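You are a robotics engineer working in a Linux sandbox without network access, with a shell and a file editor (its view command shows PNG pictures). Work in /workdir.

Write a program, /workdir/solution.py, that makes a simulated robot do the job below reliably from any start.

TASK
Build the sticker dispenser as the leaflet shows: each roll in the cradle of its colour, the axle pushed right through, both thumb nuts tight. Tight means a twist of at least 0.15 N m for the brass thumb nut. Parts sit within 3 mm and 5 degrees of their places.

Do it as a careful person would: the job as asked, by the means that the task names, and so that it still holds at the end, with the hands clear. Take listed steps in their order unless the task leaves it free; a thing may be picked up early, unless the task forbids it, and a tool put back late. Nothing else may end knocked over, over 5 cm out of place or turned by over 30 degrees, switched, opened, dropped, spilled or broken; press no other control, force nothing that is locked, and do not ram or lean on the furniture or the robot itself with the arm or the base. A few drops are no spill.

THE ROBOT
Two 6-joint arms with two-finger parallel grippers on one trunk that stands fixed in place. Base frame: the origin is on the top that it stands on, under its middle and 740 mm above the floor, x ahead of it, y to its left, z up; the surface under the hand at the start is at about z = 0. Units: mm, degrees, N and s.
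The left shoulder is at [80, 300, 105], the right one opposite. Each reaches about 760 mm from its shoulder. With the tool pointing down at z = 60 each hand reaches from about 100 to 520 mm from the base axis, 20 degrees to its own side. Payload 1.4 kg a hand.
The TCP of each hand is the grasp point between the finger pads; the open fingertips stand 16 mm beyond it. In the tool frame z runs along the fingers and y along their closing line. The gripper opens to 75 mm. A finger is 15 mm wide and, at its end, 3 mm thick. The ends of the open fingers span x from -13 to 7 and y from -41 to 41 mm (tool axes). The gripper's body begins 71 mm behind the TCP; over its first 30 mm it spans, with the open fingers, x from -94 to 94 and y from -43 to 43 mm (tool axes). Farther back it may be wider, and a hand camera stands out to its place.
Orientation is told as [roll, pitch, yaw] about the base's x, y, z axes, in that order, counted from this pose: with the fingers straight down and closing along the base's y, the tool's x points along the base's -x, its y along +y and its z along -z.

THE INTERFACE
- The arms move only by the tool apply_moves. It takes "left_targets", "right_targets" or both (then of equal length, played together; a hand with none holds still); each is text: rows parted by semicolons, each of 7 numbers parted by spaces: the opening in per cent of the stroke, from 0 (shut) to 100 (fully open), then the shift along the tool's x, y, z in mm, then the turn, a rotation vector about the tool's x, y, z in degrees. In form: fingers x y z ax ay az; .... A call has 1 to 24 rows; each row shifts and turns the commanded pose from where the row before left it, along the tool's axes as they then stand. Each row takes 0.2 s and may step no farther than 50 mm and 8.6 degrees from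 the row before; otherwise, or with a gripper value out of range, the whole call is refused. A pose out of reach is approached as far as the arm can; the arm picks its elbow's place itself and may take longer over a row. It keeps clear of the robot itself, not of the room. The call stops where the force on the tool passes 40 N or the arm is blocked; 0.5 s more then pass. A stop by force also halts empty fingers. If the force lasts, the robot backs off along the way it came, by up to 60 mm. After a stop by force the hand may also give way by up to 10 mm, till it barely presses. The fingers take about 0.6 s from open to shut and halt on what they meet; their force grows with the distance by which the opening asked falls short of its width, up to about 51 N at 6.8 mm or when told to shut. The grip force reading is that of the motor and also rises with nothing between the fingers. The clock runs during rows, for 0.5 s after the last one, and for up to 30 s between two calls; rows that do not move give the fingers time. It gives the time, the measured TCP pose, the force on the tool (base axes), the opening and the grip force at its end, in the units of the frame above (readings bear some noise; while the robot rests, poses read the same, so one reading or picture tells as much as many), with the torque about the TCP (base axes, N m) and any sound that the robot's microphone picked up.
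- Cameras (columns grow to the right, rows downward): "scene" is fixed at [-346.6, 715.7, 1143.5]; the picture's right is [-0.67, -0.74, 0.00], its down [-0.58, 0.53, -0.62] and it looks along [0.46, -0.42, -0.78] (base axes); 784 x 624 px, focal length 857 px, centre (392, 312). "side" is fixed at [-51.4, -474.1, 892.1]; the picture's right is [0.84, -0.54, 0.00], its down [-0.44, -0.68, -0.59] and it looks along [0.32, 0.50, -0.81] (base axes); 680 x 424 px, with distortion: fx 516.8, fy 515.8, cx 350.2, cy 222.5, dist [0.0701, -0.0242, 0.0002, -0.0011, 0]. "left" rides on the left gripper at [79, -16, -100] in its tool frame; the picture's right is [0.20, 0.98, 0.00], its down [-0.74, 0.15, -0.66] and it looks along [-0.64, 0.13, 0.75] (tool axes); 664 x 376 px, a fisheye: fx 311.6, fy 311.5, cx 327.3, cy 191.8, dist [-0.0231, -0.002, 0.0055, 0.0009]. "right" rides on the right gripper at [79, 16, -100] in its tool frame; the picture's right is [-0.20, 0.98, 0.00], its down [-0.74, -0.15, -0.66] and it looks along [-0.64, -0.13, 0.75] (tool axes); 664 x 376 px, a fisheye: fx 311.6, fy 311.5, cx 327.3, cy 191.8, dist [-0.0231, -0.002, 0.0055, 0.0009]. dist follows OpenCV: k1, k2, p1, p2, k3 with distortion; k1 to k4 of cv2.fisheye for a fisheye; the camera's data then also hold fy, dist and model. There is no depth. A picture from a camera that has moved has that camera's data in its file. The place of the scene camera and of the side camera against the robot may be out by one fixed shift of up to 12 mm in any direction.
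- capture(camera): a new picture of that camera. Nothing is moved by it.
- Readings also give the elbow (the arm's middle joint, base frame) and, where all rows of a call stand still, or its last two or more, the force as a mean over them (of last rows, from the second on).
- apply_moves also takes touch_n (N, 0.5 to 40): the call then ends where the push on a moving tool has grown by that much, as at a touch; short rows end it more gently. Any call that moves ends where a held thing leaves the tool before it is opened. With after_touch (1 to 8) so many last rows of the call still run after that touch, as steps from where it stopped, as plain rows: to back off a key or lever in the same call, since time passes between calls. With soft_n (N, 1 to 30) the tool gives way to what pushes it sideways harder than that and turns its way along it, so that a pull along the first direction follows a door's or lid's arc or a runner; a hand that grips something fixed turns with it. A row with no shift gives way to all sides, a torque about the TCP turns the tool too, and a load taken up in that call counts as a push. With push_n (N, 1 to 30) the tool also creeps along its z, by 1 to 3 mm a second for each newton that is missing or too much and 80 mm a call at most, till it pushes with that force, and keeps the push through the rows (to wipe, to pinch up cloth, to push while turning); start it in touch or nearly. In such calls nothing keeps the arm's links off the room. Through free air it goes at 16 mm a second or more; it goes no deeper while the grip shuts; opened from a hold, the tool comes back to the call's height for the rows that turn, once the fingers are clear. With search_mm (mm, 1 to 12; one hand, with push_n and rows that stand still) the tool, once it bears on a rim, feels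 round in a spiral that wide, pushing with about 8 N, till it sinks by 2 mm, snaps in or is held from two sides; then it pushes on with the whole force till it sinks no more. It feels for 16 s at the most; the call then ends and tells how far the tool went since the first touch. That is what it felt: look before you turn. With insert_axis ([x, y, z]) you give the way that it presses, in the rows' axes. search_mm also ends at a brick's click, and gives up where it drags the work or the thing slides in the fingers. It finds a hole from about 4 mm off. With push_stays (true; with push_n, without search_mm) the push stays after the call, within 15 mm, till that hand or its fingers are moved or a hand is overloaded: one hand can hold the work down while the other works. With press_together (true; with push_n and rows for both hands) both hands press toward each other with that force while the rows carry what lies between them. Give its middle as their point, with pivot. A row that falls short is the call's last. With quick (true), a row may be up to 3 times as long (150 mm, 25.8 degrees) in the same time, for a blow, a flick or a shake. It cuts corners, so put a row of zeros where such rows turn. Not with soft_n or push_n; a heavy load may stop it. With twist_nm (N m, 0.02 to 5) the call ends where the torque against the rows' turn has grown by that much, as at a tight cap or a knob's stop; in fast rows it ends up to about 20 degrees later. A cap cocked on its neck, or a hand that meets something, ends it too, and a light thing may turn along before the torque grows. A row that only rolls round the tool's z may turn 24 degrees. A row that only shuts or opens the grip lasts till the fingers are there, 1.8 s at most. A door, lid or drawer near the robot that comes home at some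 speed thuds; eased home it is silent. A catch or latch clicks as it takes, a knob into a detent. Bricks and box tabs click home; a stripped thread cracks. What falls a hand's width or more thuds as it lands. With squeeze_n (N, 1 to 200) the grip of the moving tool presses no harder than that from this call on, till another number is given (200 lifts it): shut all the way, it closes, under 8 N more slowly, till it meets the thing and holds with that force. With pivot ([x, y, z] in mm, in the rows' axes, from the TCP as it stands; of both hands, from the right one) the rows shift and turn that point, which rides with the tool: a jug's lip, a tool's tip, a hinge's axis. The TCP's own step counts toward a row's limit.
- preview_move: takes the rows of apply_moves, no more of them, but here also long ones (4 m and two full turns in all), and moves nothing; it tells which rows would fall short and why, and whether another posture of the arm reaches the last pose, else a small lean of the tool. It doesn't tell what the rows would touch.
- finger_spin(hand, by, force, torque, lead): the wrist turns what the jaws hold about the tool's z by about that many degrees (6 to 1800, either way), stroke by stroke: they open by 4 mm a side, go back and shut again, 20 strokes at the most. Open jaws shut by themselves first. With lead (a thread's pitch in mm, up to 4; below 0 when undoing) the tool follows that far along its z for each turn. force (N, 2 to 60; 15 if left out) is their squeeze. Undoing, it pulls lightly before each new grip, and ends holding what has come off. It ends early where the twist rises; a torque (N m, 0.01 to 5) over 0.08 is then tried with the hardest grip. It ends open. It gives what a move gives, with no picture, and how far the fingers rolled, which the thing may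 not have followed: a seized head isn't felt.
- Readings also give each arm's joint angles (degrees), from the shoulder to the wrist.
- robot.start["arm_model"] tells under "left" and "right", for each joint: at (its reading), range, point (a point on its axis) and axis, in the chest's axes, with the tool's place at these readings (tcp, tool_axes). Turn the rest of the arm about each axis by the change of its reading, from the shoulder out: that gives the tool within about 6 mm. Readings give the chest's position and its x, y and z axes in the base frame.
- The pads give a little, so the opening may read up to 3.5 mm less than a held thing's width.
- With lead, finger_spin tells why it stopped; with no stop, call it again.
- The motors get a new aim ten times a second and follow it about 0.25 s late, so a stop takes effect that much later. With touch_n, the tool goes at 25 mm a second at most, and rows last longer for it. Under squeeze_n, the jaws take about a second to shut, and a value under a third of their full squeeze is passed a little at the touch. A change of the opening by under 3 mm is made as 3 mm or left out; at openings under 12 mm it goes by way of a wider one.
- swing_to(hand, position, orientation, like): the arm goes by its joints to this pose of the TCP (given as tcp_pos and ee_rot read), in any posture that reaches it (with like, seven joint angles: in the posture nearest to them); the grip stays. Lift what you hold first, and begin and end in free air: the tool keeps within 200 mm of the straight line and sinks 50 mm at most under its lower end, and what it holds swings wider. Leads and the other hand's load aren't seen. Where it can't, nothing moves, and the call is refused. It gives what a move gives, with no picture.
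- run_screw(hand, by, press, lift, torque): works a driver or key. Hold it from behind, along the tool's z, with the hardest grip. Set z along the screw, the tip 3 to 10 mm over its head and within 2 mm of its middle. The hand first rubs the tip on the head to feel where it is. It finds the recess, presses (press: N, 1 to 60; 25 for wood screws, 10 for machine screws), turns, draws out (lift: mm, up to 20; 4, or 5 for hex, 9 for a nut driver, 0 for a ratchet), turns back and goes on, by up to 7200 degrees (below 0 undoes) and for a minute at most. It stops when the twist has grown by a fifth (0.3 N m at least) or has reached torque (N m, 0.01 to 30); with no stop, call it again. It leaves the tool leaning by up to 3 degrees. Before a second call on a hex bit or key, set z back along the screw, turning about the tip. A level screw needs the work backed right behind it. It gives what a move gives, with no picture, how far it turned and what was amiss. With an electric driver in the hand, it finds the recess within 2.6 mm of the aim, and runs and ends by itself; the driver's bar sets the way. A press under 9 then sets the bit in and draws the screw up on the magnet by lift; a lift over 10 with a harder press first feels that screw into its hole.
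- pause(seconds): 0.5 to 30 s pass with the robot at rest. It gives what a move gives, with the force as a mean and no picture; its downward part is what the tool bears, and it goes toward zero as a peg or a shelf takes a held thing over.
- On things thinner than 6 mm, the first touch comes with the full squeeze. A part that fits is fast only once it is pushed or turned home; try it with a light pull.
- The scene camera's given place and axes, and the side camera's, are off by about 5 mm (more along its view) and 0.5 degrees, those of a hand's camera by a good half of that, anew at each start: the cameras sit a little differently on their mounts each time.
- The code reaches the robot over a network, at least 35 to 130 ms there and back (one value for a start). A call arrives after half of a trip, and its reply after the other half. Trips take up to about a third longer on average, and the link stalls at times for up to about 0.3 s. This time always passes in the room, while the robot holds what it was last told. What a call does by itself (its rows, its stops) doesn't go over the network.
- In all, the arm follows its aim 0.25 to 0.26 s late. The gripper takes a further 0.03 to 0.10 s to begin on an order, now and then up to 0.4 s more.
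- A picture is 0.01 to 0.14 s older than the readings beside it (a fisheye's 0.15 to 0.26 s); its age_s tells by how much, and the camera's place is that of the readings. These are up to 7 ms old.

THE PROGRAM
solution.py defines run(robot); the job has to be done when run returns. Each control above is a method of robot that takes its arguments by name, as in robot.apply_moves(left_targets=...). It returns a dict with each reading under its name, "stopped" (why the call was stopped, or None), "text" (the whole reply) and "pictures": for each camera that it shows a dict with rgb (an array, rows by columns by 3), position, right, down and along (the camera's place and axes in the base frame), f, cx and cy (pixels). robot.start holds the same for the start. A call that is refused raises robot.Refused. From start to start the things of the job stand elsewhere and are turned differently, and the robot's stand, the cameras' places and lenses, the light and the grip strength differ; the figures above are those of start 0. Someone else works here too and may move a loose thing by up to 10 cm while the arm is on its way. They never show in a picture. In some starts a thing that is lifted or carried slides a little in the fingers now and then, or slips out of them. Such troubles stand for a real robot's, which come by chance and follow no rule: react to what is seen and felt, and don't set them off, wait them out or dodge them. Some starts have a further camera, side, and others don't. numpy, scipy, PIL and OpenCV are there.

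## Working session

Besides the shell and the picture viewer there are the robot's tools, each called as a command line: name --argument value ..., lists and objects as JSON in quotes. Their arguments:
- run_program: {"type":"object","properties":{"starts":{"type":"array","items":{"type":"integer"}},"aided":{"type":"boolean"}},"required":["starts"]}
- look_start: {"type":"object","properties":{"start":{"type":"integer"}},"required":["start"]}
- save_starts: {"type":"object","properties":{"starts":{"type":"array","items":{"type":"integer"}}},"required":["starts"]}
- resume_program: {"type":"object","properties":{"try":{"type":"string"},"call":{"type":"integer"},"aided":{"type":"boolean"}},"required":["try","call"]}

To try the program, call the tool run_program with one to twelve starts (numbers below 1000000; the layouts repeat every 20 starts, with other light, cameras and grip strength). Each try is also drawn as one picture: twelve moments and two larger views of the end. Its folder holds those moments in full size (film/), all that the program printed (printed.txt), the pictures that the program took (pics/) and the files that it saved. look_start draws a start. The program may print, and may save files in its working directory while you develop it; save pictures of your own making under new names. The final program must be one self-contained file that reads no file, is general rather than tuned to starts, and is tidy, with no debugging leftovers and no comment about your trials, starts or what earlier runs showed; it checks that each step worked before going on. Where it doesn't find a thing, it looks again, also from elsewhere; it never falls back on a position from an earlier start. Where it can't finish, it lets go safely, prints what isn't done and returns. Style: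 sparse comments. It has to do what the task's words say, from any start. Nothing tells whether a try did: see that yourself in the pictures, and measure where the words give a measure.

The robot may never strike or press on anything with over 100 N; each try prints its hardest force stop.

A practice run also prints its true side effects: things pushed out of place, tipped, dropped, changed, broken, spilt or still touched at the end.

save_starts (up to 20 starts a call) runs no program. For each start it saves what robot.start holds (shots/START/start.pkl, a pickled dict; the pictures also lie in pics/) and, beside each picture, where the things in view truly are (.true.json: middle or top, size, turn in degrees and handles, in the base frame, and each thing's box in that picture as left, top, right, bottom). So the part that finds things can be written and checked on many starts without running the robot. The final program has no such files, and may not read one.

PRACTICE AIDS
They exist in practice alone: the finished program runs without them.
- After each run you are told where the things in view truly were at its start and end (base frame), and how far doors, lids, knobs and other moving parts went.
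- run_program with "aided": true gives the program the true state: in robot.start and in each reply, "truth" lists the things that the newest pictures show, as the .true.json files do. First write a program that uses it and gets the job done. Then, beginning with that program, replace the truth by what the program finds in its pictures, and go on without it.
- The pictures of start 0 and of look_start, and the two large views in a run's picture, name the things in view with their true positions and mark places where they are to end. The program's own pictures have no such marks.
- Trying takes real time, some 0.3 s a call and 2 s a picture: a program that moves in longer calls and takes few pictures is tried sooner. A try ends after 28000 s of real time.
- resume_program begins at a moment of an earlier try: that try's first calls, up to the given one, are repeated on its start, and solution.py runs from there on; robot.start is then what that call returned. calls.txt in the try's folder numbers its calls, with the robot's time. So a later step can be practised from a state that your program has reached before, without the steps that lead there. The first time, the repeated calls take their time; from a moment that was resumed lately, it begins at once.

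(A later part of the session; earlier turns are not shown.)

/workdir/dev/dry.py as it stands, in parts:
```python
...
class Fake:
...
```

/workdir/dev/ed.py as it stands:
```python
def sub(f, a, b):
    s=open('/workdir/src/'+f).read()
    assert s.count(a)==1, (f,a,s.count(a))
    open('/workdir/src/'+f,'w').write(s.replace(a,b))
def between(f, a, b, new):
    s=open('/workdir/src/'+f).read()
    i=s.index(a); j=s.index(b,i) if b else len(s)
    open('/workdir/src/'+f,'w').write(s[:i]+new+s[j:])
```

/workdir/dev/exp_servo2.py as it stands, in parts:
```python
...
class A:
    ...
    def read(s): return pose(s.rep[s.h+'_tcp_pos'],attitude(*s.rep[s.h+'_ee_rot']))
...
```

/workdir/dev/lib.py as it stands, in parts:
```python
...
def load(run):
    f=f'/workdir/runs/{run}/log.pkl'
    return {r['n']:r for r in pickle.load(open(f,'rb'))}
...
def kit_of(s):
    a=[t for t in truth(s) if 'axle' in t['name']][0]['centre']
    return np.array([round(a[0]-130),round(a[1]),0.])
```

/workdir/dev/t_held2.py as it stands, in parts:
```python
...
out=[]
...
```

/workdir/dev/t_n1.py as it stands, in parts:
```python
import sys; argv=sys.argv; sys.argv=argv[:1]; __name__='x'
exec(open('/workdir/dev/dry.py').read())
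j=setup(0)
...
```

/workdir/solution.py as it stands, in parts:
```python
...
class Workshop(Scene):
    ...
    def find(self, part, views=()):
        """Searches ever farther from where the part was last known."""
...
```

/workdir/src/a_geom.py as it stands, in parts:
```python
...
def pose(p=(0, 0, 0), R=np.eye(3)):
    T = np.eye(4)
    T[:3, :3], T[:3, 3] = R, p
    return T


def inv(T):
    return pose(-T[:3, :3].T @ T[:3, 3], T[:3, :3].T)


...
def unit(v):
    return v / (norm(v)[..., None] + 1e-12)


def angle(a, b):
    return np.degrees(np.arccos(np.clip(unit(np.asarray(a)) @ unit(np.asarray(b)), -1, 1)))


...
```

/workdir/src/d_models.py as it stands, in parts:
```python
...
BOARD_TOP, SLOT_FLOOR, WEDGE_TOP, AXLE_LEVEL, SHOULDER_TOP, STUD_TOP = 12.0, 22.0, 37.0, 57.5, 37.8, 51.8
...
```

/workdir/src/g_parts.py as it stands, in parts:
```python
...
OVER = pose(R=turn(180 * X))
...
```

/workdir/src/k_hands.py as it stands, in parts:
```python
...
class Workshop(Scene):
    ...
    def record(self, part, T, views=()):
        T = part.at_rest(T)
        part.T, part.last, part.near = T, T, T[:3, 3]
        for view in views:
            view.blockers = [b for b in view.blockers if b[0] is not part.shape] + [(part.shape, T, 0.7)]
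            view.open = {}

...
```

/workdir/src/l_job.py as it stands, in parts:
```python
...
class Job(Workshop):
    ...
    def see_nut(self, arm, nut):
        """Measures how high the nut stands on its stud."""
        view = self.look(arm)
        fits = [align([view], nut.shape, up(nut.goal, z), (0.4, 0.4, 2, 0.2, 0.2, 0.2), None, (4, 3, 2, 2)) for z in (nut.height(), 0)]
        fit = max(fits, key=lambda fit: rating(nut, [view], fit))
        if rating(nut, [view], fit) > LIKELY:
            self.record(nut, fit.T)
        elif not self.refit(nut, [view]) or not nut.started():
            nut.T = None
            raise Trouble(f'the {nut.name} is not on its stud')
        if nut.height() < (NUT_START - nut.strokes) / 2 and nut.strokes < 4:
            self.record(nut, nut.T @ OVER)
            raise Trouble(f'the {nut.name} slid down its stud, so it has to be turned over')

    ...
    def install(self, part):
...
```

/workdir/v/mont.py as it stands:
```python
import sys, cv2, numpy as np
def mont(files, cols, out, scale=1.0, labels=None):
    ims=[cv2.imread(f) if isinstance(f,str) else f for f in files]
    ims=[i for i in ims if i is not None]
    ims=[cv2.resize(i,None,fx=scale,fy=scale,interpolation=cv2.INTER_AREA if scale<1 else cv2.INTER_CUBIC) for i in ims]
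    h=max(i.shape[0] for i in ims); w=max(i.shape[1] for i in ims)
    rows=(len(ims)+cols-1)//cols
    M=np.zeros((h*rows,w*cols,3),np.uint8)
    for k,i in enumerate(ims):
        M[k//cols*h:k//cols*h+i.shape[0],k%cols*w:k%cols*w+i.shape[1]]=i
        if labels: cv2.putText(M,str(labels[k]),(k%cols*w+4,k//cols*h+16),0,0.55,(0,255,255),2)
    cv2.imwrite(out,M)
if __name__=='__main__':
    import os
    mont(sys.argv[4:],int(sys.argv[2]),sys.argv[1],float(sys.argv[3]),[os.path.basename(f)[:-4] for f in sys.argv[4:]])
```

```bash
cd /workdir; python - <<'EOF'
exec(open('/workdir/dev/ed.py').read())
sub('l_job.py', " / 2 and nut.strokes < 4:", " / 2:")
EOF
cat dev/dry.py | head -50
```

```text
exec(open('/workdir/dev/lib.py').read())
import traceback
NUTS={0:[(147,-176,18),(129,-271,11,90)],1:[(230,-180,18),(215,-219,18)],2:[(230,-230,18),(259,-329,18)],3:[(191,-231,18),(129,-175,11,43)],4:[(252,-222,18),(176,-128,6)],
5:[(230,-130,18),(76,-167,6)],6:[(246,-281,18),(192,-338,18)],8:[(212,-124,18),(230,-80,18)],9:[(230,-230,18),(193,-300,18)],12:[(230,-80,18),(176,-187,6)],13:[(195,-174,18),(180,-130,18)],
15:[(125,-227,6),(180,-305,18)],16:[(230,-330,18),(166,-404,6)],18:[(230,-280,18),(223,-324,18)]}
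class Fake:
    class Refused(Exception): pass
    def __init__(s,n):
        s.start=start(n); s.r=dict(s.start); s.r['stopped']=None; s.r['text']=''; s.t=0; s.grip=0
    def put(s,h,T):
        s.r[h+'_tcp_pos']=T[:3,3].copy(); s.r[h+'_ee_rot']=Rotation.from_matrix(T[:3,:3]@DOWN).as_euler('xyz',degrees=True)
    def apply_moves(s,left_targets=None,right_targets=None,**k):
        h='left' if left_targets else 'right'; T=tcp(s.r,h)
        for row in (left_targets or right_targets).split(';'):
            v=np.array(row.split(),float); T=T@nudge(v[1:]); s.t+=.2
            q=joints(h,T)
            if spare(q)<-1.9: print('LIMIT',q)
        s.t+=.6; s.put(h,T); s.r[h+'_width']=max(v[0]*.755,s.grip if v[0]==0 else 0); return dict(s.r)
    def preview_move(s,left_targets=None,right_targets=None):
        h='left' if left_targets else 'right'; s.np=getattr(s,'np',0)+1
        if ';' in (left_targets or right_targets): return dict(text='ok')
        q=joints(h,tcp(s.r,h)@nudge(np.array((left_targets or right_targets).split(),float)[1:])); return dict(text='ok' if own_room(h,q)>-1 else 'fall short')
    def swing_to(s,**k): return dict(s.r)
    def finger_spin(s,**k): s.r['stopped']='twist'; r=dict(s.r); s.r['stopped']=None; return r
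class V: pass
def look(self,arm):
    v=V(); v.tool=arm.T; v.T=arm.T@arm.mount; v.blockers=[]; v.located=True; self.robot.t+=.1; return v
Scene.look=look
def refit(self,part,views,T=None):
    m=self.move
    if norm(part.T[:3,3]-m.end[:3,3])<14 and norm(part.T[:3,3]-m.start[:3,3])>0.01: self.record(part,m.end)
    return True
Job.refit=refit
Job.fit_held=lambda self,arm,views: arm.T@arm.hold
_pick=Job.pick
def pick(self,part,move,*a):
    self.move=move; self.robot.grip=move.grip.width; g=move.start@move.grip.T; e=move.end@move.grip.T
    self.out.append(f"{part.name.split()[0][:3]}:{move.arm.side[0]}{move.cost:.1f}"+('' if move.final else f'>{move.end[:2,3].round(0)}')+(f'w{move.grip.width}' if move.grip.width in(22,19.6) and 'nut' not in part.name else ''))
    return _pick(self,part,move,*a)
Job.pick=pick
_w=Job.watch
def watch(self,*a):
    r=_w(self,*a); self.out.append('W' if r else 'NOWATCH'); return r
Job.watch=watch
def tighten(self,nut):
    arm,tools=self.stroke(nut); self.out.append(f'T{arm.side[0]}{len(tools)}'); nut.tight=True; nut.T=nut.goal
Job.tighten=tighten
def fnd(self,p,views=()):
    p.T=pose((*self.move.end[:2,3],BOARD_TOP+6)); return True
Job.find=fnd
```

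```bash
cd /workdir; sed -n 50,90p dev/dry.py; cat > dev/t_flip.py <<'EOF'
src=open('/workdir/dev/dry.py').read()
exec(src[:src.index('def fnd(')])
def fnd(self,p,views=()):
    e=self.move.end; t=angle(e[:3,2],Z)
    if t<60: p.T=pose((*e[:2,3],BOARD_TOP+6))
    else:
        a=unit(e[:3,2]*(1,1,0)); p.T=pose((*e[:2,3],BOARD_TOP+11),np.c_[np.cross(Z,a),Z,a])
    self.out.append(f'[{t:.0f}]'); return True
Job.find=fnd
for n in map(int,sys.argv[1:]):
  for k in (0,1):
    r=Fake(n); j=Job(r); j.out=[]; kit=kit_of(n); j.belief.kit=pose(kit)
    j.belief.kit=inv(pose(kit)) if False else j.belief.kit
    for p in j.parts[:-2]: j.record(p,p.goal)
    nut=j.nuts[k]; j.record(j.nuts[1-k], j.nuts[0].goal if k else pose((-100,-340,18)))
    j.record(nut,nut.goal@OVER); t=time.time()
    try: j.install(nut)
    except Trouble as e: j.out.append(str(e))
    print(n,kit,k,*j.out,f'{time.time()-t:.0f}s')
EOF
export OMP_NUM_THREADS=1; timeout 550 python dev/t_flip.py 0 1 2 4 6 8 13 15 16
```

```text
Job.find=fnd
def setup(s):
    j=Job(Fake(s)); K=kit_of(s); j.belief.kit=pose(K); j.out=[]
    Arm.lag=staticmethod(lambda q: np.full(6,.001))
    for p in [*j.plates,j.axle,j.bar]: p.T=pose(p.near)
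    for p in j.rolls:
        t=[t for t in truth(s) if t['name'].startswith(p.colour)][0]
        p.T=pose(t['centre']-K,turn(Z*(t['yaw']-90)))
    for p,n in zip(j.nuts,NUTS.get(s,[K+(-100,-260,18),K+(-100,-335,18)])): p.T=pose(np.array(n[:3])-K,turn(Y*(n[3] if len(n)>3 else 0)))
    return j
if __name__=='__main__':
  for s in map(int,sys.argv[1:]):
    j=setup(s); t=time.time()
    try:
        for a in j.arms: j.park(a)
        for p in j.parts:
            if isinstance(p,Plate): p.T=p.goal
            else: j.install(p)
        for p in (j.plates[0],j.plates[3],j.plates[6],j.rolls[0],j.rolls[5]):
            j.pinch(p); a=[a for a in j.arms if not j.parked(a)][0]; j.out.append(f'P{a.side[0]}{np.degrees(np.arccos(-a.T[2,2])):.0f}')
        j.axle.T=shifted(j.axle.goal,-3*Y); j.install(j.axle)
    except Exception as e:
        print(repr(e)) if isinstance(e,Trouble) else traceback.print_exc()
    print(s,' '.join(j.out),f'previews {getattr(j.robot,"np",0)} sim {j.robot.t:.0f} cpu {time.time()-t:.0f}',flush=True)
0 [280.  80.   0.] 0 thu:r9.6>[ -55. -255.] [90] thu:r3.7>[ -55. -255.] [35] thu:l1.1 Tl25 5s
0 [280.  80.   0.] 1 thu:r15.7>[ -55. -255.] [90] thu:r2.3>[ -55. -255.] [35] thu:r0.1 Tl25 4s
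1 [330.  80.   0.] 0 thu:r10.7>[ -55. -255.] [90] thu:r2.2>[ -55. -255.] [35] thu:l3.1 Tl25 4s
1 [330.  80.   0.] 1 thu:r15.8>[ -55. -255.] [90] thu:r2.3>[ -55. -255.] [35] thu:r0.1 Tl25 4s
2 [330.  30.   0.] 0 thu:r10.9>[ -55. -255.] [90] thu:r2.8>[  40. -180.] [35] thu:r0.1>[-112.    0.] thu:l0.1 Tl25 4s
2 [330.  30.   0.] 1 thu:r15.8>[ -55. -255.] [90] thu:r2.3>[ -55. -255.] [35] thu:r0.1 Tr25 3s
4 [330. 130.   0.] 0 thu:r10.6>[ -55. -255.] [90] thu:r2.1>[ -55. -255.] [35] thu:l0.8 Tl25 4s
4 [330. 130.   0.] 1 thu:r16.1>[ -55. -255.] [90] thu:r2.2>[ -55. -345.] [35] thu:r0.3 Tl25 4s
6 [330. -20.   0.] 0 thu:r9.7>[ -55. -255.] [90] thu:r3.9>[ -55. -255.] [35] thu:r2.0 Tl25 5s
6 [330. -20.   0.] 1 thu:r15.8>[ -55. -255.] [90] thu:r3.2>[ -55. -255.] [35] thu:r0.1 Tr25 3s
8 [330. 180.   0.] 0 thu:r4.5>[ -55. -255.] [105] thu:r2.1>[ -55. -345.] [35] thu:l1.7 Tl25 3s
8 [330. 180.   0.] 1 thu:r16.4>[ -55. -255.] [90] thu:r2.2>[ -55. -345.] [35] thu:r0.8 Tl25 4s
13 [280. 130.   0.] 0 thu:r9.3>[ -55. -255.] [90] thu:r2.1>[ -55. -255.] [35] thu:l0.3 Tl25 4s
13 [280. 130.   0.] 1 thu:r3.7>[ -55. -255.] [105] thu:r2.1>[ -55. -255.] [35] thu:r0.1 Tl25 4s
Trying again: there is no free way for the right arm.
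15 [280.  30.   0.] 0 thu:r15.8>[ -55. -255.] thu:r18.0>[ -55. -255.] [90] thu:r2.3>[  40. -180.] [35] thu:l1.9 Tl25 9s
15 [280.  30.   0.] 1 thu:r15.8>[ -55. -255.] [90] thu:r2.3>[ -55. -255.] [35] thu:r0.1 Tl25 4s
16 [330. -70.   0.] 0 thu:r10.6>[ -55. -345.] [90] thu:r2.1>[ -55. -255.] [35] thu:r1.2 Tl25 4s
16 [330. -70.   0.] 1 thu:r16.7>[ -55. -345.] [90] thu:r2.1>[ -55. -345.] [35] thu:r0.1 Tr25 3s
```

```bash
cd /workdir; cat > dev/e5.py <<'EOF'
def experiment(self):
    self.bar.last = pose((-80, 295, 55))
    self.install(self.bar)
    for nut in self.nuts:
        if nut.T is None: self.find(nut)
        self.record(nut, nut.T @ OVER)
        self.install(nut)
EOF
grep -n "call" runs/027_start65/printed.txt | head -3; head -8 runs/027_start65/printed.txt | cut -c1-200; grep -n "^CALL0" runs/027_start65/solution.py; python - <<'EOF'
exec(open('/workdir/dev/lib.py').read())
L=load('026_start65')
print([n for n,r in L.items() if r.get('call')==504])
EOF
```

```text
    REPLY None ['taken']
    REPLY None ['taken']
[887] pic 1 left kit 0.71/322 [-0.15  0.74 -0.5  -0.   -0.04  0.2 ] 
[890] pic 2 left kit 0.70/537 [ 0.11  0.54 -0.2   0.15  0.   -0.03] 
  study peel bar True [-72.21 298.21  34.05]
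PLAN peel bar left cost 4.5 via [-80.  295.   33.8] w 4.6 z [-0.01 -0.34 -0.94] [-0.54  0.34 -0.77] 0.1s
  [898] travel left [ 53.  14. 103.  76. -13.  34.] err [-1.1 -0.9  0.1 -0.4  0.2 -0.1]
[898] pic 3 left kit 0.66/177 [ 0.54  0.   -0.01  0.05 -0.14 -0.04] 
2295:CALL0 = 504
[136]
```

```bash
cd /workdir; export OMP_NUM_THREADS=1; python dev/resume.py 026_start65 136 dev/e5.py
```

```text
try 026_start65 call 504 pic 136 t 883.7 ['504 883.9 s capture']
```

resume_program --try "026_start65" --call 504

```text
start 65: the program ran to its end; ended at 1615 s after 439 calls; force stops 0; side effects: none; picture: runs/028_start65/film.png
truly, at the start (base frame, mm): divider plate middle [390.0, 540.0, 36.0], turned 0.0 degrees; divider plate middle [390.0, 501.0, 36.0], turned 0.0 degrees; divider plate middle [390.0, 462.0, 36.0], turned 0.0 degrees; divider plate middle [390.0, 423.0, 36.0], turned 0.0 degrees; divider plate middle [390.0, 384.0, 36.0], turned 0.0 degrees; divider plate middle [390.0, 345.0, 36.0], turned 0.0 degrees; divider plate middle [390.0, 306.0, 36.0], turned 0.0 degrees; purple sticker roll middle [431.0, -205.0, 40.0], turned 71.0 degrees; yellow sticker roll middle [315.0, -85.0, 40.0], turned -90.0 degrees; green sticker roll middle [391.0, -293.0, 40.0], turned 123.0 degrees; blue sticker roll middle [437.0, -56.0, 40.0], turned -24.0 degrees; red sticker roll middle [270.0, -284.0, 40.0], turned -17.0 degrees; orange sticker roll middle [325.0, -225.0, 40.0], turned -1.0 degrees; steel axle middle [460.0, 130.0, 28.0], turned -90.0 degrees; peel bar middle [250.0, 425.0, 27.0], turned -90.0 degrees; brass thumb nut middle [230.0, -130.0, 18.0], turned -90.0 degrees
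truly, at the end (base frame, mm): divider plate middle [330.0, 229.0, 46.0], turned 0.0 degrees; divider plate middle [330.0, 196.0, 46.0], turned 0.0 degrees; divider plate middle [330.0, 163.0, 46.0], turned 0.0 degrees; divider plate middle [330.0, 131.0, 46.0], turned 0.0 degrees; divider plate middle [330.0, 97.0, 46.0], turned 0.0 degrees; divider plate middle [330.0, 64.0, 46.0], turned 0.0 degrees; divider plate middle [330.0, 31.0, 46.0], turned 0.0 degrees; purple sticker roll middle [330.0, 214.0, 58.0], turned 90.0 degrees; yellow sticker roll middle [329.0, 179.0, 58.0], turned -90.0 degrees; green sticker roll middle [329.0, 148.0, 58.0], turned -90.0 degrees; blue sticker roll middle [329.0, 115.0, 58.0], turned -90.0 degrees; red sticker roll middle [329.0, 82.0, 58.0], turned 90.0 degrees; orange sticker roll middle [330.0, 49.0, 58.0], turned 90.0 degrees; steel axle middle [331.0, 130.0, 57.0], turned -90.0 degrees; peel bar middle [268.0, 130.0, 41.0], turned -90.0 degrees; brass thumb nut middle [268.0, 244.0, 49.0], turned -135.0 degrees
```

```bash
cd /workdir; grep -E "PLAN|Trying again|Stopped|built|Not done|^END|BASE SLID|STRAIN|Traceback|refit thumb|study thumb" runs/028_start65/printed.txt | cut -c1-150
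```

```text
PLAN peel bar left cost 4.5 via [-80.  295.   33.8] w 4.6 z [-0.   -0.34 -0.94] [-0.54  0.34 -0.77] 0.1s
PLAN peel bar left cost 1.0 final w 20 z [-0. -0. -1.] [ 0.  0. -1.] 0.1s
PLAN thumb nut 1 left cost 5.3 via [ -55.   -255.     24.05] w 22 z [ 0.37 -0.65 -0.66] [-0.45 -0.38 -0.81] 2.6s
  refit thumb nut 1 ok 0.79 n76 [-100.4 -259.9   17.9] off 377.2 mm 0.5 deg
  refit thumb nut 1 FAILED 0.21 n21
  study thumb nut 1 True [ -50.84 -251.12   21.93]
PLAN thumb nut 1 right cost 2.1 via [ -55.   -255.     23.15] w 22 z [ 0.63  0.   -0.78] [-0.24  0.2  -0.95] 0.4s
  refit thumb nut 1 ok 0.68 n64 [ -50.3 -251.3   21.7] off 366.5 mm 89.1 deg
  refit thumb nut 1 ok 0.37 n37 [ -51.3 -255.3   24. ] off 370.3 mm 34.3 deg
  study thumb nut 1 True [ -49.45 -254.96   17.74]
PLAN thumb nut 1 left cost 0.6 final w 22 z [-0.01  0.   -1.  ] [ 0.  0. -1.] 0.1s
  refit thumb nut 1 ok 0.75 n70 [ -49.4 -255.3   18. ] off 370.8 mm 0.4 deg
  refit thumb nut 1 ok 0.71 n57 [-62.7 114.6  50.2] off 1.2 mm 0.5 deg
Trying again: the thumb nut 1 slid down its stud, so it has to be turned over.
PLAN thumb nut 1 left cost 5.3 via [ -55.   -255.     24.05] w 22 z [ 0.38 -0.66 -0.64] [-0.45 -0.38 -0.81] 2.6s
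  refit thumb nut 1 ok 0.67 n48 [-62.6 114.1  48.8] off 0.9 mm 0.2 deg
  refit thumb nut 1 FAILED 0.12 n14
  study thumb nut 1 True [ -51.86 -257.64   22.18]
PLAN thumb nut 1 right cost 2.1 via [ -55.   -255.     23.15] w 22 z [ 0.63 -0.   -0.78] [-0.24  0.2  -0.95] 0.4s
  refit thumb nut 1 ok 0.71 n66 [ -51.2 -257.8   21.9] off 373.0 mm 88.8 deg
  refit thumb nut 1 ok 0.36 n36 [ -49.2 -255.9   23.5] off 371.1 mm 35.0 deg
  study thumb nut 1 True [ -47.36 -255.65   17.59]
PLAN thumb nut 1 left cost 0.5 final w 22 z [-0.01 -0.01 -1.  ] [ 0.  0. -1.] 0.1s
  refit thumb nut 1 ok 0.80 n75 [ -47.3 -256.    17.8] off 371.6 mm 0.4 deg
  refit thumb nut 1 ok 0.76 n71 [-62.  113.7  54.9] off 5.5 mm 0.2 deg
STRAIN left z 49.0 idle 0.09 most 0.27 turned 20
STRAIN left z 49.0 idle 0.09 most 0.36 turned 23
PLAN thumb nut 2 left cost 9.1 via [ -55.   -255.     24.05] w 22 z [-0.21 -0.73 -0.65] [-0.45 -0.38 -0.81] 1.0s
  refit thumb nut 2 ok 0.54 n54 [-254.9 -296.5    6.5] off 268.9 mm 0.5 deg
Trying again: the left arm halted: out of reach.
Trying again: the left arm halted: out of reach.
Trying again: the left arm halted: out of reach.
Trying again: the left arm halted: out of reach.
Trying again: the left arm halted: out of reach.
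Trying again: the left arm halted: out of reach.
Trying again: the left arm halted: out of reach.
Stopped: the thumb nut 2 could not be put in its place.
  refit thumb nut 2 ok 0.56 n56 [-253.6 -295.6    6.8] off 267.4 mm 0.5 deg
Not done: thumb nut 2.
END 1615
```

```bash
cd /workdir; awk '/PLAN thumb nut 2/{f=1} f' runs/028_start65/printed.txt | head -50 | cut -c1-330; cat src/i_scene.py
```

```text
PLAN thumb nut 2 left cost 9.1 via [ -55.   -255.     24.05] w 22 z [-0.21 -0.73 -0.65] [-0.45 -0.38 -0.81] 1.0s
  [1582] travel left [-82.   9. 125.  -5. -19. -15.] err [-2.3  0.6  0.8  0.3  0.1  0. ]
[1582] pic 94 left kit 0.77/124 [ 0.06 -0.35  0.46 -0.13 -0.05  0.  ] 
  refit thumb nut 2 ok 0.54 n54 [-254.9 -296.5    6.5] off 268.9 mm 0.5 deg
    line err [-0.7  3.9 -2.5  0.7 -0.  -0.1] F [0.5, 4.4, 0.5]
    line err [-0.5  0.3 -0.3  0.2 -0.1 -0.1] F [-0.5, 5.8, 0.0]
    line err [0.2 1.  0.2 0.4 0.  0. ] F [0.1, 4.0, 0.9]
    opening 0 -> 20.8 21.4
    REPLY None ["left hand out of reach, approached as far as the arm can: row 1 (row 1: the arm would meet the robot's body; short by 7.0 mm and 0.0 degrees)"]
Trying again: the left arm halted: out of reach.
    REPLY None ["left hand out of reach, approached as far as the arm can: row 1 (row 1: the arm would meet the robot's body; short by 9.0 mm and 1.0 degrees)"]
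Trying again: the left arm halted: out of reach.
    REPLY None ["left hand out of reach, approached as far as the arm can: row 1 (row 1: the arm would meet the robot's body; short by 9.0 mm and 1.0 degrees)"]
Trying again: the left arm halted: out of reach.
    REPLY None ["left hand out of reach, approached as far as the arm can: row 1 (row 1: the arm would meet the robot's body; short by 7.0 mm and 1.0 degrees)"]
Trying again: the left arm halted: out of reach.
    REPLY None ["left hand out of reach, approached as far as the arm can: row 1 (row 1: the arm would meet the robot's body; short by 9.0 mm and 1.0 degrees)"]
Trying again: the left arm halted: out of reach.
    REPLY None ["left hand out of reach, approached as far as the arm can: row 1 (row 1: the arm would meet the robot's body; short by 8.0 mm and 1.0 degrees)"]
Trying again: the left arm halted: out of reach.
    REPLY None ["left hand out of reach, approached as far as the arm can: row 1 (row 1: the arm would meet the robot's body; short by 9.0 mm and 1.0 degrees)"]
Trying again: the left arm halted: out of reach.
Stopped: the thumb nut 2 could not be put in its place.
    REPLY None ["left hand out of reach, approached as far as the arm can: row 1 (row 1: the arm would meet the robot's body; short by 8.0 mm and 1.0 degrees)"]
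    line err [ 0.1  0.1  1.6  0.   0.  -0. ] F [0.1, -1.1, 1.2]
    opening 34 -> 34.0 0.1
    line err [ 0.2 -0.6  0.7 -0.2  0.2  0.3] F [-0.5, -4.4, -1.0]
[1606] pic 95 left kit 0.82/150 [-0.86 -0.1  -0.11 -0.03 -0.04 -0.12] 
  refit thumb nut 2 ok 0.56 n56 [-253.6 -295.6    6.8] off 267.4 mm 0.5 deg
  [1615] travel left [ 20. -20.  95.  80.   0.   0.] err [ 0.2  0.7  1.   0.  -0.3  0.1]
Not done: thumb nut 2.
END 1615
kit [327.96 132.73   0.  ]
real 979s cpu 45s pics 95
                                                                                                                                                                                                                                                                                                                                          


# ---------------------------------------------------------------- the scene: what stands where, and getting about in it

PARKED = {'left': np.array([20.0, -20, 95, 80, 0, 0]), 'right': np.array([-20.0, -20, 95, 80, 0, 0])}
STAND = Shape().solid(box((24, 96), (200, 400), (-3, 3))).solid(box((24, 96), (-400, -200), (-3, 3)))
STAND = STAND.solid(lathe((0, 0, 0), Z, [(0, 60), (45, 60)], 16)).solid(lathe((0, 0, 0), Z, [(45, 38), (90, 38)], 12)).done()
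BOARD_COLOUR = np.array([1.08, 1.02, 0.90])
LEANS = np.array([attitude(r, p, 0) @ turn(Z * y) for r in range(-45, 46, 15) for p in range(-45, 46, 15) for y in range(0, 360, 30)])
AIMS = [(unit(np.array([-0.42, side, 0.9])), far, cost + 1.5 * abs(side))
        for side in (0, 0.6, -0.6) for far, cost in ((1, 0), (1.25, 0.6), (1.55, 1.5))]
FAR, CRUISE = 30.0, 78.0
DETOURS = [(0, 0), (110, 0), (135, 0), (160, 0), (200, 0), (160, 50), (240, 0), (220, 70), (160, -50), (220, -80), (280, 100), (160, -130)]


def back(T, by):
    return T @ pose((0, 0, -by))


def up(T, by):
    return shifted(T, Z * by)


def limbs(frames):
    shoulder, elbow, wrist, hand = frames[1:5, :3, 3]
    return [(frames[0, :3, 3] * (1, 1, 0), frames[0, :3, 3], 38), (shoulder, elbow, 36), (elbow, wrist, 38), (wrist, hand, 36)]


class Obstacles:
    def __init__(self, solids, rods=(), balls=None):
        self.planes, corners, self.rods, self.balls = [], [], rods, balls
        for shape, T in solids:
            for (planes, _, _), faces in zip(shape.solids, shape.faces):
                self.planes.append(planes @ inv(T))
                corners.append(act(T, faces.reshape(-1, 3)))
        self.low, self.high = np.array([c.min(0) for c in corners]), np.array([c.max(0) for c in corners])

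    def clearance(self, points, berth=0.0):
        reach = FAR + np.max(berth)
        room, low, high = np.full(len(points), reach), self.low - reach, self.high + reach
        for k in np.flatnonzero(((low < points.max(0)) & (high > points.min(0))).all(1)):
            near = np.flatnonzero(((points > low[k]) & (points < high[k])).all(1))
            room[near] = np.minimum(room[near], (points[near] @ self.planes[k][:, :3].T + self.planes[k][:, 3]).max(1))
        for a, b, radius in self.rods:
            room = np.minimum(room, off_segment(points, a, b) - radius)
        return min(FAR, (room - berth).min())


class Scene:
    def __init__(self, robot):
        self.robot, self.belief = robot, Belief()
        self.arms = [Arm(robot, side, self.belief) for side in ('left', 'right')]
        self.parts, self.board = [], np.eye(4)

    def other(self, arm):
        return self.arms[arm is self.arms[0]]

    def obstacles(self, arm=None, without=None, reserved=()):
        """All that stands about; if an arm is named, also its partner, as it stands and at the reserved readings."""
        base = self.belief.base()
        solids = [(BASE, np.eye(4)), (BOARD, self.board), (ROOM, self.board), (STAND, base)]
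        solids += [(p.shape, p.T) for p in self.parts if p.T is not None and p is not without]
        rods = [(act(base, (0, 0, 85)), act(base, (-100, 0, 900)), 30)]
        if arm is None:
            return Obstacles(solids, rods)
        partner = self.other(arm)
        for q in (partner.q, *reserved):
            frames = self.belief.frames(partner.side, q)
            solids += partner.solids(frames[-1], partner.width) + [(CAMERA_BODY, frames[-1])]
            solids += [(partner.part.shape, frames[-1] @ partner.hold)] if partner.part else []
            rods += limbs(frames)
        return Obstacles(solids, rods, np.vstack([body(partner.side, q) for q in (partner.q, *reserved)]))

    def clearance(self, arm, q, obstacles, width, load=False):
        frames = self.belief.frames(arm.side, q)
        points, berth = arm.skin(width, load)
        points = act(frames[-1], points)
        links = np.vstack([np.linspace(a, b, 6) for a, b, _ in limbs(frames)[2:]])
        room = min(0.65 * (own_room(arm.side, q) + 14), obstacles.clearance(points, berth), obstacles.clearance(links, 38))
        if obstacles.balls is not None:
            own = body(arm.side, q)[:, None]
            room = min(room, (norm(own[..., :3] - obstacles.balls[:, :3]) - own[..., 3] - obstacles.balls[:, 3]).min() - 22)
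        return room

    # ------------------------------------------------------------ travel

    def _raised(self, arm, q, level, pull):
        T = chain(arm.side, q)[-1]
        inward = unit((FOOT[arm.side] - T[:3, 3]) * (1, 1, 0))
        T = shifted(T, Z * max(0, level - T[2, 3]) + inward * pull)
        return np.clip(joints(arm.side, T), LOWEST + 2, HIGHEST - 2)

    @staticmethod
    def _rows(arm, a, b):
        tools = [chain(arm.side, q)[-1] for q in np.linspace(a, b, 5)]
        steps = np.array([gap(A, B) for A, B in zip(tools, tools[1:])])
        return 4 * max(norm(steps[:, :3]).max() / 38, norm(steps[:, 3:]).max() / 7.6)

    def _slack(self, arm, probes, obstacles, want):
        """By how much a way keeps clearer than it must; near its ends it may come as close as they do."""
        width = arm.width if arm.part else max(arm.width, arm.opening)
        rooms = np.array([self.clearance(arm, q, obstacles, width, True) for q in probes])
        tools = np.array([self.belief.frames(arm.side, q)[-1] for q in probes])
        lows = placed(tools, arm.skin(width, True)[0][::3])[..., 2].min(1)
        needs, floor = want, CRUISE
        for end in (0, -1):
            way = tools[:, :3, 3] - tools[end, :3, 3]
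            needs = np.minimum(needs, rooms[end] + 0.15 * norm(way) - 2)
            floor = np.minimum(floor, lows[end] + 0.7 * norm(way[:, :2]) - 25)
        return min((rooms - needs).min(), (lows - floor).min() / 10)

    def way(self, arm, q, want=14.0):
        """The lowest way to the joint readings that keeps clear of everything, or None."""
        obstacles, ways = self.obstacles(arm), []
        for level, pull in DETOURS:
            stops = [arm.q, self._raised(arm, arm.q, level, pull), self._raised(arm, q, level, pull), q]
            legs = [(a, b, self._rows(arm, a, b)) for a, b in zip(stops, stops[1:]) if abs(a - b).max() > 0.05]
            if not legs:
                return [q]
            probes = np.vstack([np.linspace(a, b, int(rows * 2.5) + 2) for a, b, rows in legs])
            slack = self._slack(arm, probes, obstacles, want)
            way = [a + (b - a) * share for a, b, rows in legs for share in eased(rows)]
            if slack > 4 - want and (self.parked(self.other(arm)) or 'other arm' not in arm.preview(way)):
                ways.append((slack, way))
                if slack > 0:
                    break
        return max(ways, key=lambda way: way[0])[1] if ways else None

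    def travel(self, arm, q):
        arm.sync()
        way = self.way(arm, q)
        if way is None:
            raise Trouble(f'there is no free way for the {arm.side} arm')
        arm.follow(way, rest=2)

    @staticmethod
    def parked(arm):
        return abs(arm.q - PARKED[arm.side]).max() < 5

    def park(self, arm):
        if not self.parked(arm):
            self.travel(arm, PARKED[arm.side])

    # ------------------------------------------------------------ looking

    def blockers(self, arm=None, T=None, width=None):
        """What hides things, with the arm's hand at T."""
        found = [(BASE, np.eye(4), -0.2), (BOARD, self.board, -0.2), (ROOM, self.board, 0.0)]
        found += [(p.shape, p.T, 0.7) for p in self.parts if p.T is not None]
        for hand in self.arms:
            own = hand is arm
            at = T if own else hand.T
            found += [(shape, S, 1.2 if own else 3.0) for shape, S in hand.solids(at, width if own and width else hand.width)]
            found += [] if own else [(CAMERA_BODY, at, 5.0)]
            found += [(hand.part.shape, at @ hand.hold, 1.0)] if hand.part else []
        return found

    def place_view(self, view, arm, T):
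        view.T, view.tool, view.blockers = T @ arm.mount, T, self.blockers(arm, T)

    def snap(self, arm):
        view = View(self.robot.capture(camera=arm.side)['pictures'][arm.side])
        self.place_view(view, arm, arm.T)
        view.balance = arm.balance
        return view

    def look(self, arm):
        view = self.snap(arm)
        self.localise(view, arm)
        return view

    def localise(self, view, arm, guess=None):
        """Corrects the hand's pose by the edges of base and board in its picture.

        Where a free fit explains the picture clearly better than the belief allows, the belief is loosened.
        """
        kit, doubt = BASE.beside(BOARD, self.board), self.belief.doubt(arm.side, arm.q)[1]
        shift, tilt = np.sqrt([np.linalg.eigvalsh(part)[-1] for part in (doubt[:3, :3], doubt[3:, 3:])])
        starts = [np.eye(4) if guess is None else guess]
        fit = align([view], kit, np.eye(4), doubt, view.tool, (5, 4, 3, 2, 2), starts[0])
        span = np.clip(2.5 * (tilt + shift / 4), 3.5 * (fit.share < 0.6), 8)
        if span > 1.6:
            poses = around(starts[0], view.T, (0, 0, 8, span, span, max(1.5, 2 * tilt)), (1, 1, 8, 0.5, 0.5, 1.5))
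            starts.append(poses[search([view], kit, poses, 2, 200).argmax()])
        loose = doubt + np.diag([5, 5, 5, 2, 2, 2]) ** 2
        free = max((align([view], kit, np.eye(4), loose, view.tool, (6, 6, 5, 5, 4, 3, 2, 2), start) for start in starts), key=lambda f: f.share)
        if guess is None and self.follow_base(view, free):
            self.place_view(view, arm, arm.T)
            return self.localise(view, arm, free.T)
        for loosened in range(5):
            if free.share < max(0.5, fit.share * (1.04 + 8 / (fit.count + 1))):
                break
            if loosened:
                self.belief.loosen(arm.side, 0.004 * 4 ** loosened)
            fit = align([view], kit, np.eye(4), self.belief.doubt(arm.side, arm.q)[1], view.tool, (4, 3, 2, 2), free.T)
        view.located = fit.share > 0.45 and fit.count > 30
        if view.located:
            self.belief.learn(arm.side, arm.q, inv(fit.T) @ view.tool, fit.spread)
            self.place_view(view, arm, inv(fit.T) @ view.tool)
            arm.balance = self.white_balance(view)
        return fit

    def base_slip(self, view, joint):
        """The board's step, seen from the base, where base and board fit the view clearly better apart; else None.

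        The parts on the base have some play, so a short step must also show in the edges of the bare base.
        """
        base = [(BASE, np.eye(4))]
        load = [(part.shape, part.T) for part in self.parts if part.T is not None and on_base(part.T[:3, 3])]
        bare, laden, board = (view.sketch(things) for things in (base, base + load, [(BOARD, self.board)]))
        fits, gains, loose, flat = [], [], (8, 8, 5, 2, 2, 4), [0, 1, 5]
        for sketch in (laden, board):
            if view.extent(sketch) < 220:
                return None
            fit = align([view], sketch, joint.T, loose, np.eye(4), (4, 3, 2, 2))
            if fit.share < 0.5:
                poses = around(joint.T, joint.T, (16, 16, 0, 0, 0, 7), (2, 2, 1, 1, 1, 1))
                start = poses[search([view], sketch, poses, 2, 200).argmax()]
                fit = max(fit, align([view], sketch, start, loose, np.eye(4), (4, 3, 2, 2)), key=lambda f: f.share)
            fits.append(fit)
            gains.append(fit.share - align([view], sketch, joint.T, (0.01,) * 6, None, (2,)).share)
        weights, step = np.linalg.inv(fits[0].spread + fits[1].spread)[flat], np.zeros(6)
        step[flat] = np.linalg.solve(weights[:, flat], weights @ gap(np.eye(4), inv(fits[0].T) @ fits[1].T))
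        length = norm(step * (1, 1, 0, 0, 0, 2))
        if min(fit.share for fit in fits) < 0.5 or max(gains) < 0.15 or length < 1.2:
            return None
        for sketch in (laden, bare) if length < 7 else (laden,):
            slid, *kept = (align([view], sketch.beside(board, S), T, loose, np.eye(4), (3, 2, 2))
                           for S, T in ((nudge(step), fits[0].T), (np.eye(4), fits[0].T), (np.eye(4), joint.T)))
            if slid.count < max(fit.count for fit in kept) + 12 + 0.04 * slid.shown:
                return None
        return step

    def follow_base(self, view, joint):
        """If the base has slid, keeps the frame with it by shifting all else the other way."""
        step = self.base_slip(view, joint)
        if step is not None:
            self.board = nudge(step) @ self.board
            self.belief.unsettle(step)
            for part in self.parts:
                if part.T is not None and not on_base(part.T[:3, 3]):
                    part.T = part.last = nudge(step) @ part.T
        return step is not None

    @staticmethod
    def white_balance(view):
        points = box(np.arange(-130, 171, 15), np.arange(-430, 431, 15), [BOARD_TOP + 0.5])
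        colours = view.colours(view.pixels(points[view.shows(points)]))
        if len(colours) > 30:
            board = np.median(colours / (colours.mean(1, keepdims=True) + 1e-3), axis=0)
            view.balance, view.tints = np.clip(BOARD_COLOUR / board, 0.75, 1.3), {}
        return view.balance

    def calibrate_camera(self, arm, views):
        """Finds how the camera sits on the hand from the outlines of the fingers."""
        fingers = Shape()
        for finger, way in arm.fingers:
            for faces, look in zip(finger.faces, (DARK, DARK, None)):
                fingers.solid(np.unique(faces.reshape(-1, 3), axis=0) + (0, way * arm.width / 2, 0), look, 1.2)
        fingers.rows = [row for row in fingers.rows if (fingers.corners[list(row[:2]), 2] != KNUCKLE).any()]
        views = [copy.copy(view) for view in views]
        for view in views:
            view.T, view.blockers = arm.mount, [(PALM, pose((4, 0, 5)), 0.0)]
        poses = around(np.eye(4), np.eye(4), (12, 12, 12, 0, 0, 0), (2, 1, 2, 1, 1, 1))
        start = poses[search(views, fingers.done(), poses, 2.5, 150).argmax()]
        fit = align(views, fingers, np.eye(4), (3, 3, 3, 0.25, 0.25, 0.25), arm.mount, (6, 4, 3, 2, 2), start)
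        if fit.share > 0.55:
            arm.mount = inv(fit.T) @ arm.mount
        return fit

    def viewpoints(self, arm, points, distance, seen, skip=None, along=None, reserved=()):
        """Yields joint readings from which the arm's camera shows the points, the best first, with the line of sight.

        The line is unlike those already seen along, and as near as may be to the axis `along`.
        """
        points = np.asarray(points, float).reshape(-1, 3)
        turns = np.vstack([LEANS] * len(AIMS))
        sights = np.vstack([LEANS @ aim for aim, _, _ in AIMS])
        ranges, costs = (np.repeat([aim[k] for aim in AIMS], len(LEANS)) for k in (1, 2))
        stand = poses_of(points.mean(0) - sights * distance * ranges[:, None] - turns @ arm.mount[:3, 3], turns)
        qs, spares = self.belief.readings(arm.side, stand)
        costs = costs + 2 * (1 + sights[:, 2]) + 2 * (1 + turns[:, 2, 2]) + abs(qs - arm.q).max(1) / 100
        for direction in seen:
            costs += 3 * np.clip(1 - norm(sights - direction) / 0.6, 0, 1)
        if along is not None:
            costs += 7 * np.maximum(0.7 - abs(sights @ along), 0)
        usable = np.flatnonzero((spares > 3) & (stand[:, 2, 3] > CRUISE + 20))
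        obstacles, probe, rated = self.obstacles(arm, reserved=reserved), View(arm.lens), []
        for k in [*usable[np.argsort(costs[usable])[:900]], None]:
            while rated and (k is None or rated[0][0] <= costs[k]):
                best = heapq.heappop(rated)[1]
                yield qs[best], sights[best]
            if k is not None and self.clearance(arm, qs[k], obstacles, arm.opening, True) > 20:
                probe.T, probe.blockers = stand[k] @ arm.mount, self.blockers(arm, stand[k], arm.opening)
                heapq.heappush(rated, (costs[k] + 8 * (1 - probe.shows(points, skip).mean()), k))

    def face(self, arm, points, distance, seen=None, **wishes):
        arm.opening, seen, barred = arm.STROKE, [] if seen is None else seen, []
        arm.sync()
        for q, sight in self.viewpoints(arm, points, distance, seen, **wishes):
            if any(abs(q - other).max() < 20 for other in barred):
                continue
            way = self.way(arm, q)
            if way is not None:
                seen.append(sight)
                return arm.follow(way, rest=2)
            barred.append(q)
            if len(barred) > 7:
                break
        raise Trouble(f'the {arm.side} arm has no place to look from')

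    def inspect(self, arm, points, distance, seen=None, **wishes):
        self.face(arm, points, distance, seen, **wishes)
        return self.look(arm)

    # ------------------------------------------------------------ finding the kit

    @staticmethod
    def spot_cradles(view):
        """The kit's pose as the view shows it, by the row of coloured cradles, or None."""
        xs, ys, step, best = np.arange(-240, 241, 2.0), np.arange(-420, 421, 2.0), 2, (0, None)
        for yaw in range(-24, 25, 4):
            R = turn(Z * yaw)
            pixels = view.pixels(np.stack(np.meshgrid(xs, ys, [34.0], indexing='ij'), -1)[:, :, 0] @ R.T)
            total = 0
            for colour, y in CRADLES.items():
                tint = view.colours(pixels, view.tint(colour)) * view.inside(pixels)
                tint = cv2.blur(cv2.dilate(tint, np.ones((3, 3))), (11, 9))
                total += np.minimum(*(np.roll(tint, (-x // step, -round(y / step)), (0, 1)) for x in (18, -18)))
            i, j = np.unravel_index(total.argmax(), total.shape)
            best = max(best, (total[i, j], pose(R @ (xs[i], ys[j], 0), R)), key=lambda b: b[0])
        return best[1] if best[0] > 2.6 else None

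    def orient(self, arm, first):
        """Calibrates the arm's camera and finds the kit with it."""
        seen = []
        views = [View(self.robot.start['pictures'][arm.side])] if arm.width > 74 else []
        for y in (0, 0, 110, -110, 0):
            spots = box((-30, 30), (y - 100, y, y + 100), [WEDGE_TOP + 5])
            self.face(arm, spots, 300 if first else 250, seen)
            view = self.snap(arm)
            views.append(view)
            if self.calibrate_camera(arm, views).share <= 0.55:
                continue
            self.place_view(view, arm, arm.T)
            kit = self.spot_cradles(view)
            if kit is not None and first:
                self.belief.kit = self.belief.kit @ kit
                self.place_view(view, arm, arm.T)
                kit = np.eye(4)
            if kit is not None:
                self.localise(view, arm, kit)
                if view.located:
                    return view
        raise Trouble(f'the {arm.side} camera does not find the base')
```

```bash
cd /workdir; cat src/c_kin.py; sed -n 1,90p src/e_belief.py
```

```text
# ---------------------------------------------------------------- the arms' kinematics

DOWN = np.diag([-1.0, 1.0, -1.0])
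FOOT = {'left': np.array([60.0, 300.0, 105.0]), 'right': np.array([60.0, -300.0, 105.0])}
LINKS = np.array([(0, 0, 0), (20, 0, 0), (0, 0, 264), (-60, 0, 245), (0, 0, 74), (0, 0, 0)], float)
AXES = np.array([Z, Y, Y, Y, -X, -Z])
TIP = np.array([44.0, 0.0, 166.3])
LOWEST = np.array([-148, -88, 29, -88, -88, -118])
HIGHEST = np.array([148, 118, 175, 88, 88, 118])
HAND_BALLS = np.array([(-38, 0, -59, 86), (79, 20, -118, 37), (79, -20, -118, 37), (-7, 31, -11, 39), (-7, -31, -11, 39)], float)


def attitude(roll, pitch, yaw):
    return Rotation.from_euler('xyz', [roll, pitch, yaw], degrees=True).as_matrix() @ DOWN


def chain(side, q):
    """The frames of the six joints and of the tool."""
    frames, T = [], pose(FOOT[side])
    for link, R in zip(LINKS, turn(AXES * np.asarray(q)[:, None])):
        T = T @ pose(link, R)
        frames.append(T)
    return np.array(frames + [T @ pose(TIP)])


def joints(side, T):
    """Joint angles for one or many tool poses."""
    R = T[..., :3, :3]
    w = T[..., :3, 3] - R @ TIP - FOOT[side]
    swing = np.arctan2(w[..., 1], w[..., 0])
    c, s = np.cos(swing)[..., None], np.sin(swing)[..., None]
    out, across, up = c * R[..., 0, :] + s * R[..., 1, :], c * R[..., 1, :] - s * R[..., 0, :], R[..., 2, :]
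    pitch = np.arctan2(out[..., 2], -up[..., 2])
    r, h = np.hypot(w[..., 0], w[..., 1]) - LINKS[1, 0] - LINKS[4, 2] * np.sin(pitch), w[..., 2] + LINKS[4, 2] * np.cos(pitch)
    upper, fore, span = norm(LINKS[2]), norm(LINKS[3]), np.hypot(r, h)
    shoulder = np.arctan2(r, h) - np.arccos(np.clip((upper ** 2 + span ** 2 - fore ** 2) / (2 * upper * span), -1, 1))
    elbow = np.arctan2(r - upper * np.sin(shoulder), h - upper * np.cos(shoulder)) - shoulder - np.arctan2(*LINKS[3, ::2])
    hinge = -np.cos(pitch)[..., None] * out - np.sin(pitch)[..., None] * up
    return np.degrees(np.stack([swing, shoulder, elbow, np.pi - pitch - shoulder - elbow,
                                np.arcsin(np.clip(across[..., 2], -1, 1)), np.arctan2(hinge[..., 1], hinge[..., 0])], -1))


def spare(q):
    return np.minimum(q - LOWEST, HIGHEST - q).min(-1)


def off_segment(points, a, b):
    along = np.clip((points - a) @ (b - a) / ((b - a) @ (b - a)), 0, 1)
    return norm(points - a - along[..., None] * (b - a))


def own_room(side, q):
    """How far the hand stays from where the robot refuses to go for fear of meeting itself."""
    frames = chain(side, q)
    balls = act(frames[-1], HAND_BALLS[:, :3])
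    from_feet = balls - np.array(list(FOOT.values()))[:, None] * (1, 1, 0)
    rooms = np.vstack([off_segment(balls, *frames[1:3, :3, 3]) - 27, off_segment(from_feet, 0 * Z, 91 * Z) - 34,
                       norm(np.maximum(abs(from_feet + 15 * X) - (30, 96, 48), 0))])
    return (rooms - HAND_BALLS[:, 3]).min()


def body(side, q):
    """Balls, as centre and radius, that stand for the hand and the links when the robot keeps its arms apart."""
    frames = chain(side, q)
    links = np.vstack([np.linspace(*frames[k:k + 2, :3, 3], n) for k, n in ((1, 7), (2, 7), (3, 3))])
    return np.vstack([np.c_[act(frames[-1], HAND_BALLS[:, :3]), HAND_BALLS[:, 3]], np.c_[links, np.full(len(links), 38)]])


# ---------------------------------------------------------------- where the hands truly are

class Belief:
    """A Kalman filter that turns joint readings into true tool poses in the kit's frame.

    Its state is the kit's shift and turn and, for each arm, joint offsets, sag under load,
    the seat of the foot, the seat of the tool and the play left in each joint.
    """
    OFFSET, SAG, SEAT, TOOL, PLAY = slice(0, 6), slice(6, 10), slice(10, 16), slice(16, 22), slice(22, 28)
    SPREAD = np.array([1.5, 1.5, 2, 2.5, 2.5, 2.5, 0.1, 0.2, 0.4, 0.4, 5, 5, 3, 0.6, 0.6, 0.3,
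                       1.2, 1.2, 1.5, 0.25, 0.25, 0.1, 0.17, 0.07, 0.07, 0.1, 0.14, 0.1])
    PICTURE_NOISE = np.diag(np.array([0.2, 0.2, 0.3, 0.06, 0.06, 0.06]) ** 2)

    def __init__(self):
        self.kit = pose((305, 55, 0))
        self.index = {'left': 3 + np.arange(28), 'right': 31 + np.arange(28)}
        self.x = np.zeros(59)
        self.P = np.diag(np.r_[25, 25, 3, self.SPREAD, self.SPREAD] ** 2)

    @staticmethod
    def loads(q):
        """Rough gravity torques on the four middle joints (N m)."""
        a = np.radians(q)
        upper, fore, hand = a[..., 1], a[..., 1] + a[..., 2] - 0.24, a[..., 1:4].sum(-1)
        x, y = 0.5 * np.cos(a[..., 5]), -0.5 * np.sin(a[..., 5])
        y, z = y * np.cos(a[..., 4]) + 0.55 * np.sin(a[..., 4]), 1 + 0.55 * np.cos(a[..., 4]) - y * np.sin(a[..., 4])
        wrist = x * np.cos(hand) + z * np.sin(hand)
        elbow = wrist + 4.7 * (np.sin(fore) - 1)
        return np.stack([elbow + 7.8 * np.sin(upper), elbow, wrist, y * np.cos(hand)], -1)

    def base(self, x=None):
        """The robot's base frame, seen from the kit."""
        x = self.x if x is None else x
        return inv(self.kit @ pose((x[0], x[1], 0), turn(Z * x[2])))

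    def _errors(self, side, q, x):
        own = x[self.index[side]]
        bend = np.zeros(np.shape(q)) + own[self.OFFSET] + own[self.PLAY]
        bend[..., 1:5] += own[self.SAG] * self.loads(q)
        return self.base(x) @ pose(FOOT[side]) @ nudge(own[self.SEAT]) @ pose(-FOOT[side]), bend, nudge(own[self.TOOL])

    def frames(self, side, q, x=None):
        stand, bend, tool = self._errors(side, q, self.x if x is None else x)
        frames = stand @ chain(side, q + bend)
        frames[-1] = frames[-1] @ tool
        return frames

    def readings(self, side, T):
        """The joint readings at which the tool truly stands at T, and the degrees to spare."""
        stand, _, tool = self._errors(side, np.zeros(6), self.x)
        true = joints(side, inv(stand) @ T @ inv(tool))
        q = true - self._errors(side, true, self.x)[1]
        return q, spare(q)

    def drift(self, side, travel):
        play = self.index[side][self.PLAY]
        kept = np.exp(-travel / np.array([0.5, 4, 4, 4, 3, 3]))
        self.x[play] *= kept
        self.P[play] *= kept[:, None]
        self.P[:, play] *= kept
        self.P[play, play] += self.SPREAD[self.PLAY] ** 2 * (1 - kept ** 2)

    def loosen(self, side, share):
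        self.P[self.index[side], self.index[side]] += share * self.SPREAD ** 2

    def unsettle(self, step):
        self.P[:3, :3] += np.diag(step[[0, 1, 5]] ** 2 + (0.5, 0.5, 0.05))

    def doubt(self, side, q):
        """How the tool's pose, in its own axes, hangs on the state, and its covariance."""
        back = inv(self.frames(side, q)[-1])
        C = np.zeros((6, len(self.x)))
        for k in (0, 1, 2, *self.index[side]):
            x = self.x.copy()
            x[k] += 0.01
            C[:, k] = gap(np.eye(4), back @ self.frames(side, q, x)[-1]) / 0.01
        return C, C @ self.P @ C.T + self.PICTURE_NOISE

    def learn(self, side, q, T, spread):
        C, before = self.doubt(side, q)
        gain = self.P @ C.T @ np.linalg.inv(before)
        start = self.x
        for _ in range(2):
            error = gap(np.eye(4), inv(self.frames(side, q)[-1]) @ T)
            self.x = start + gain @ (error + C @ (self.x - start))
        self.P = self.P - gain @ (before - spread) @ gain.T
```

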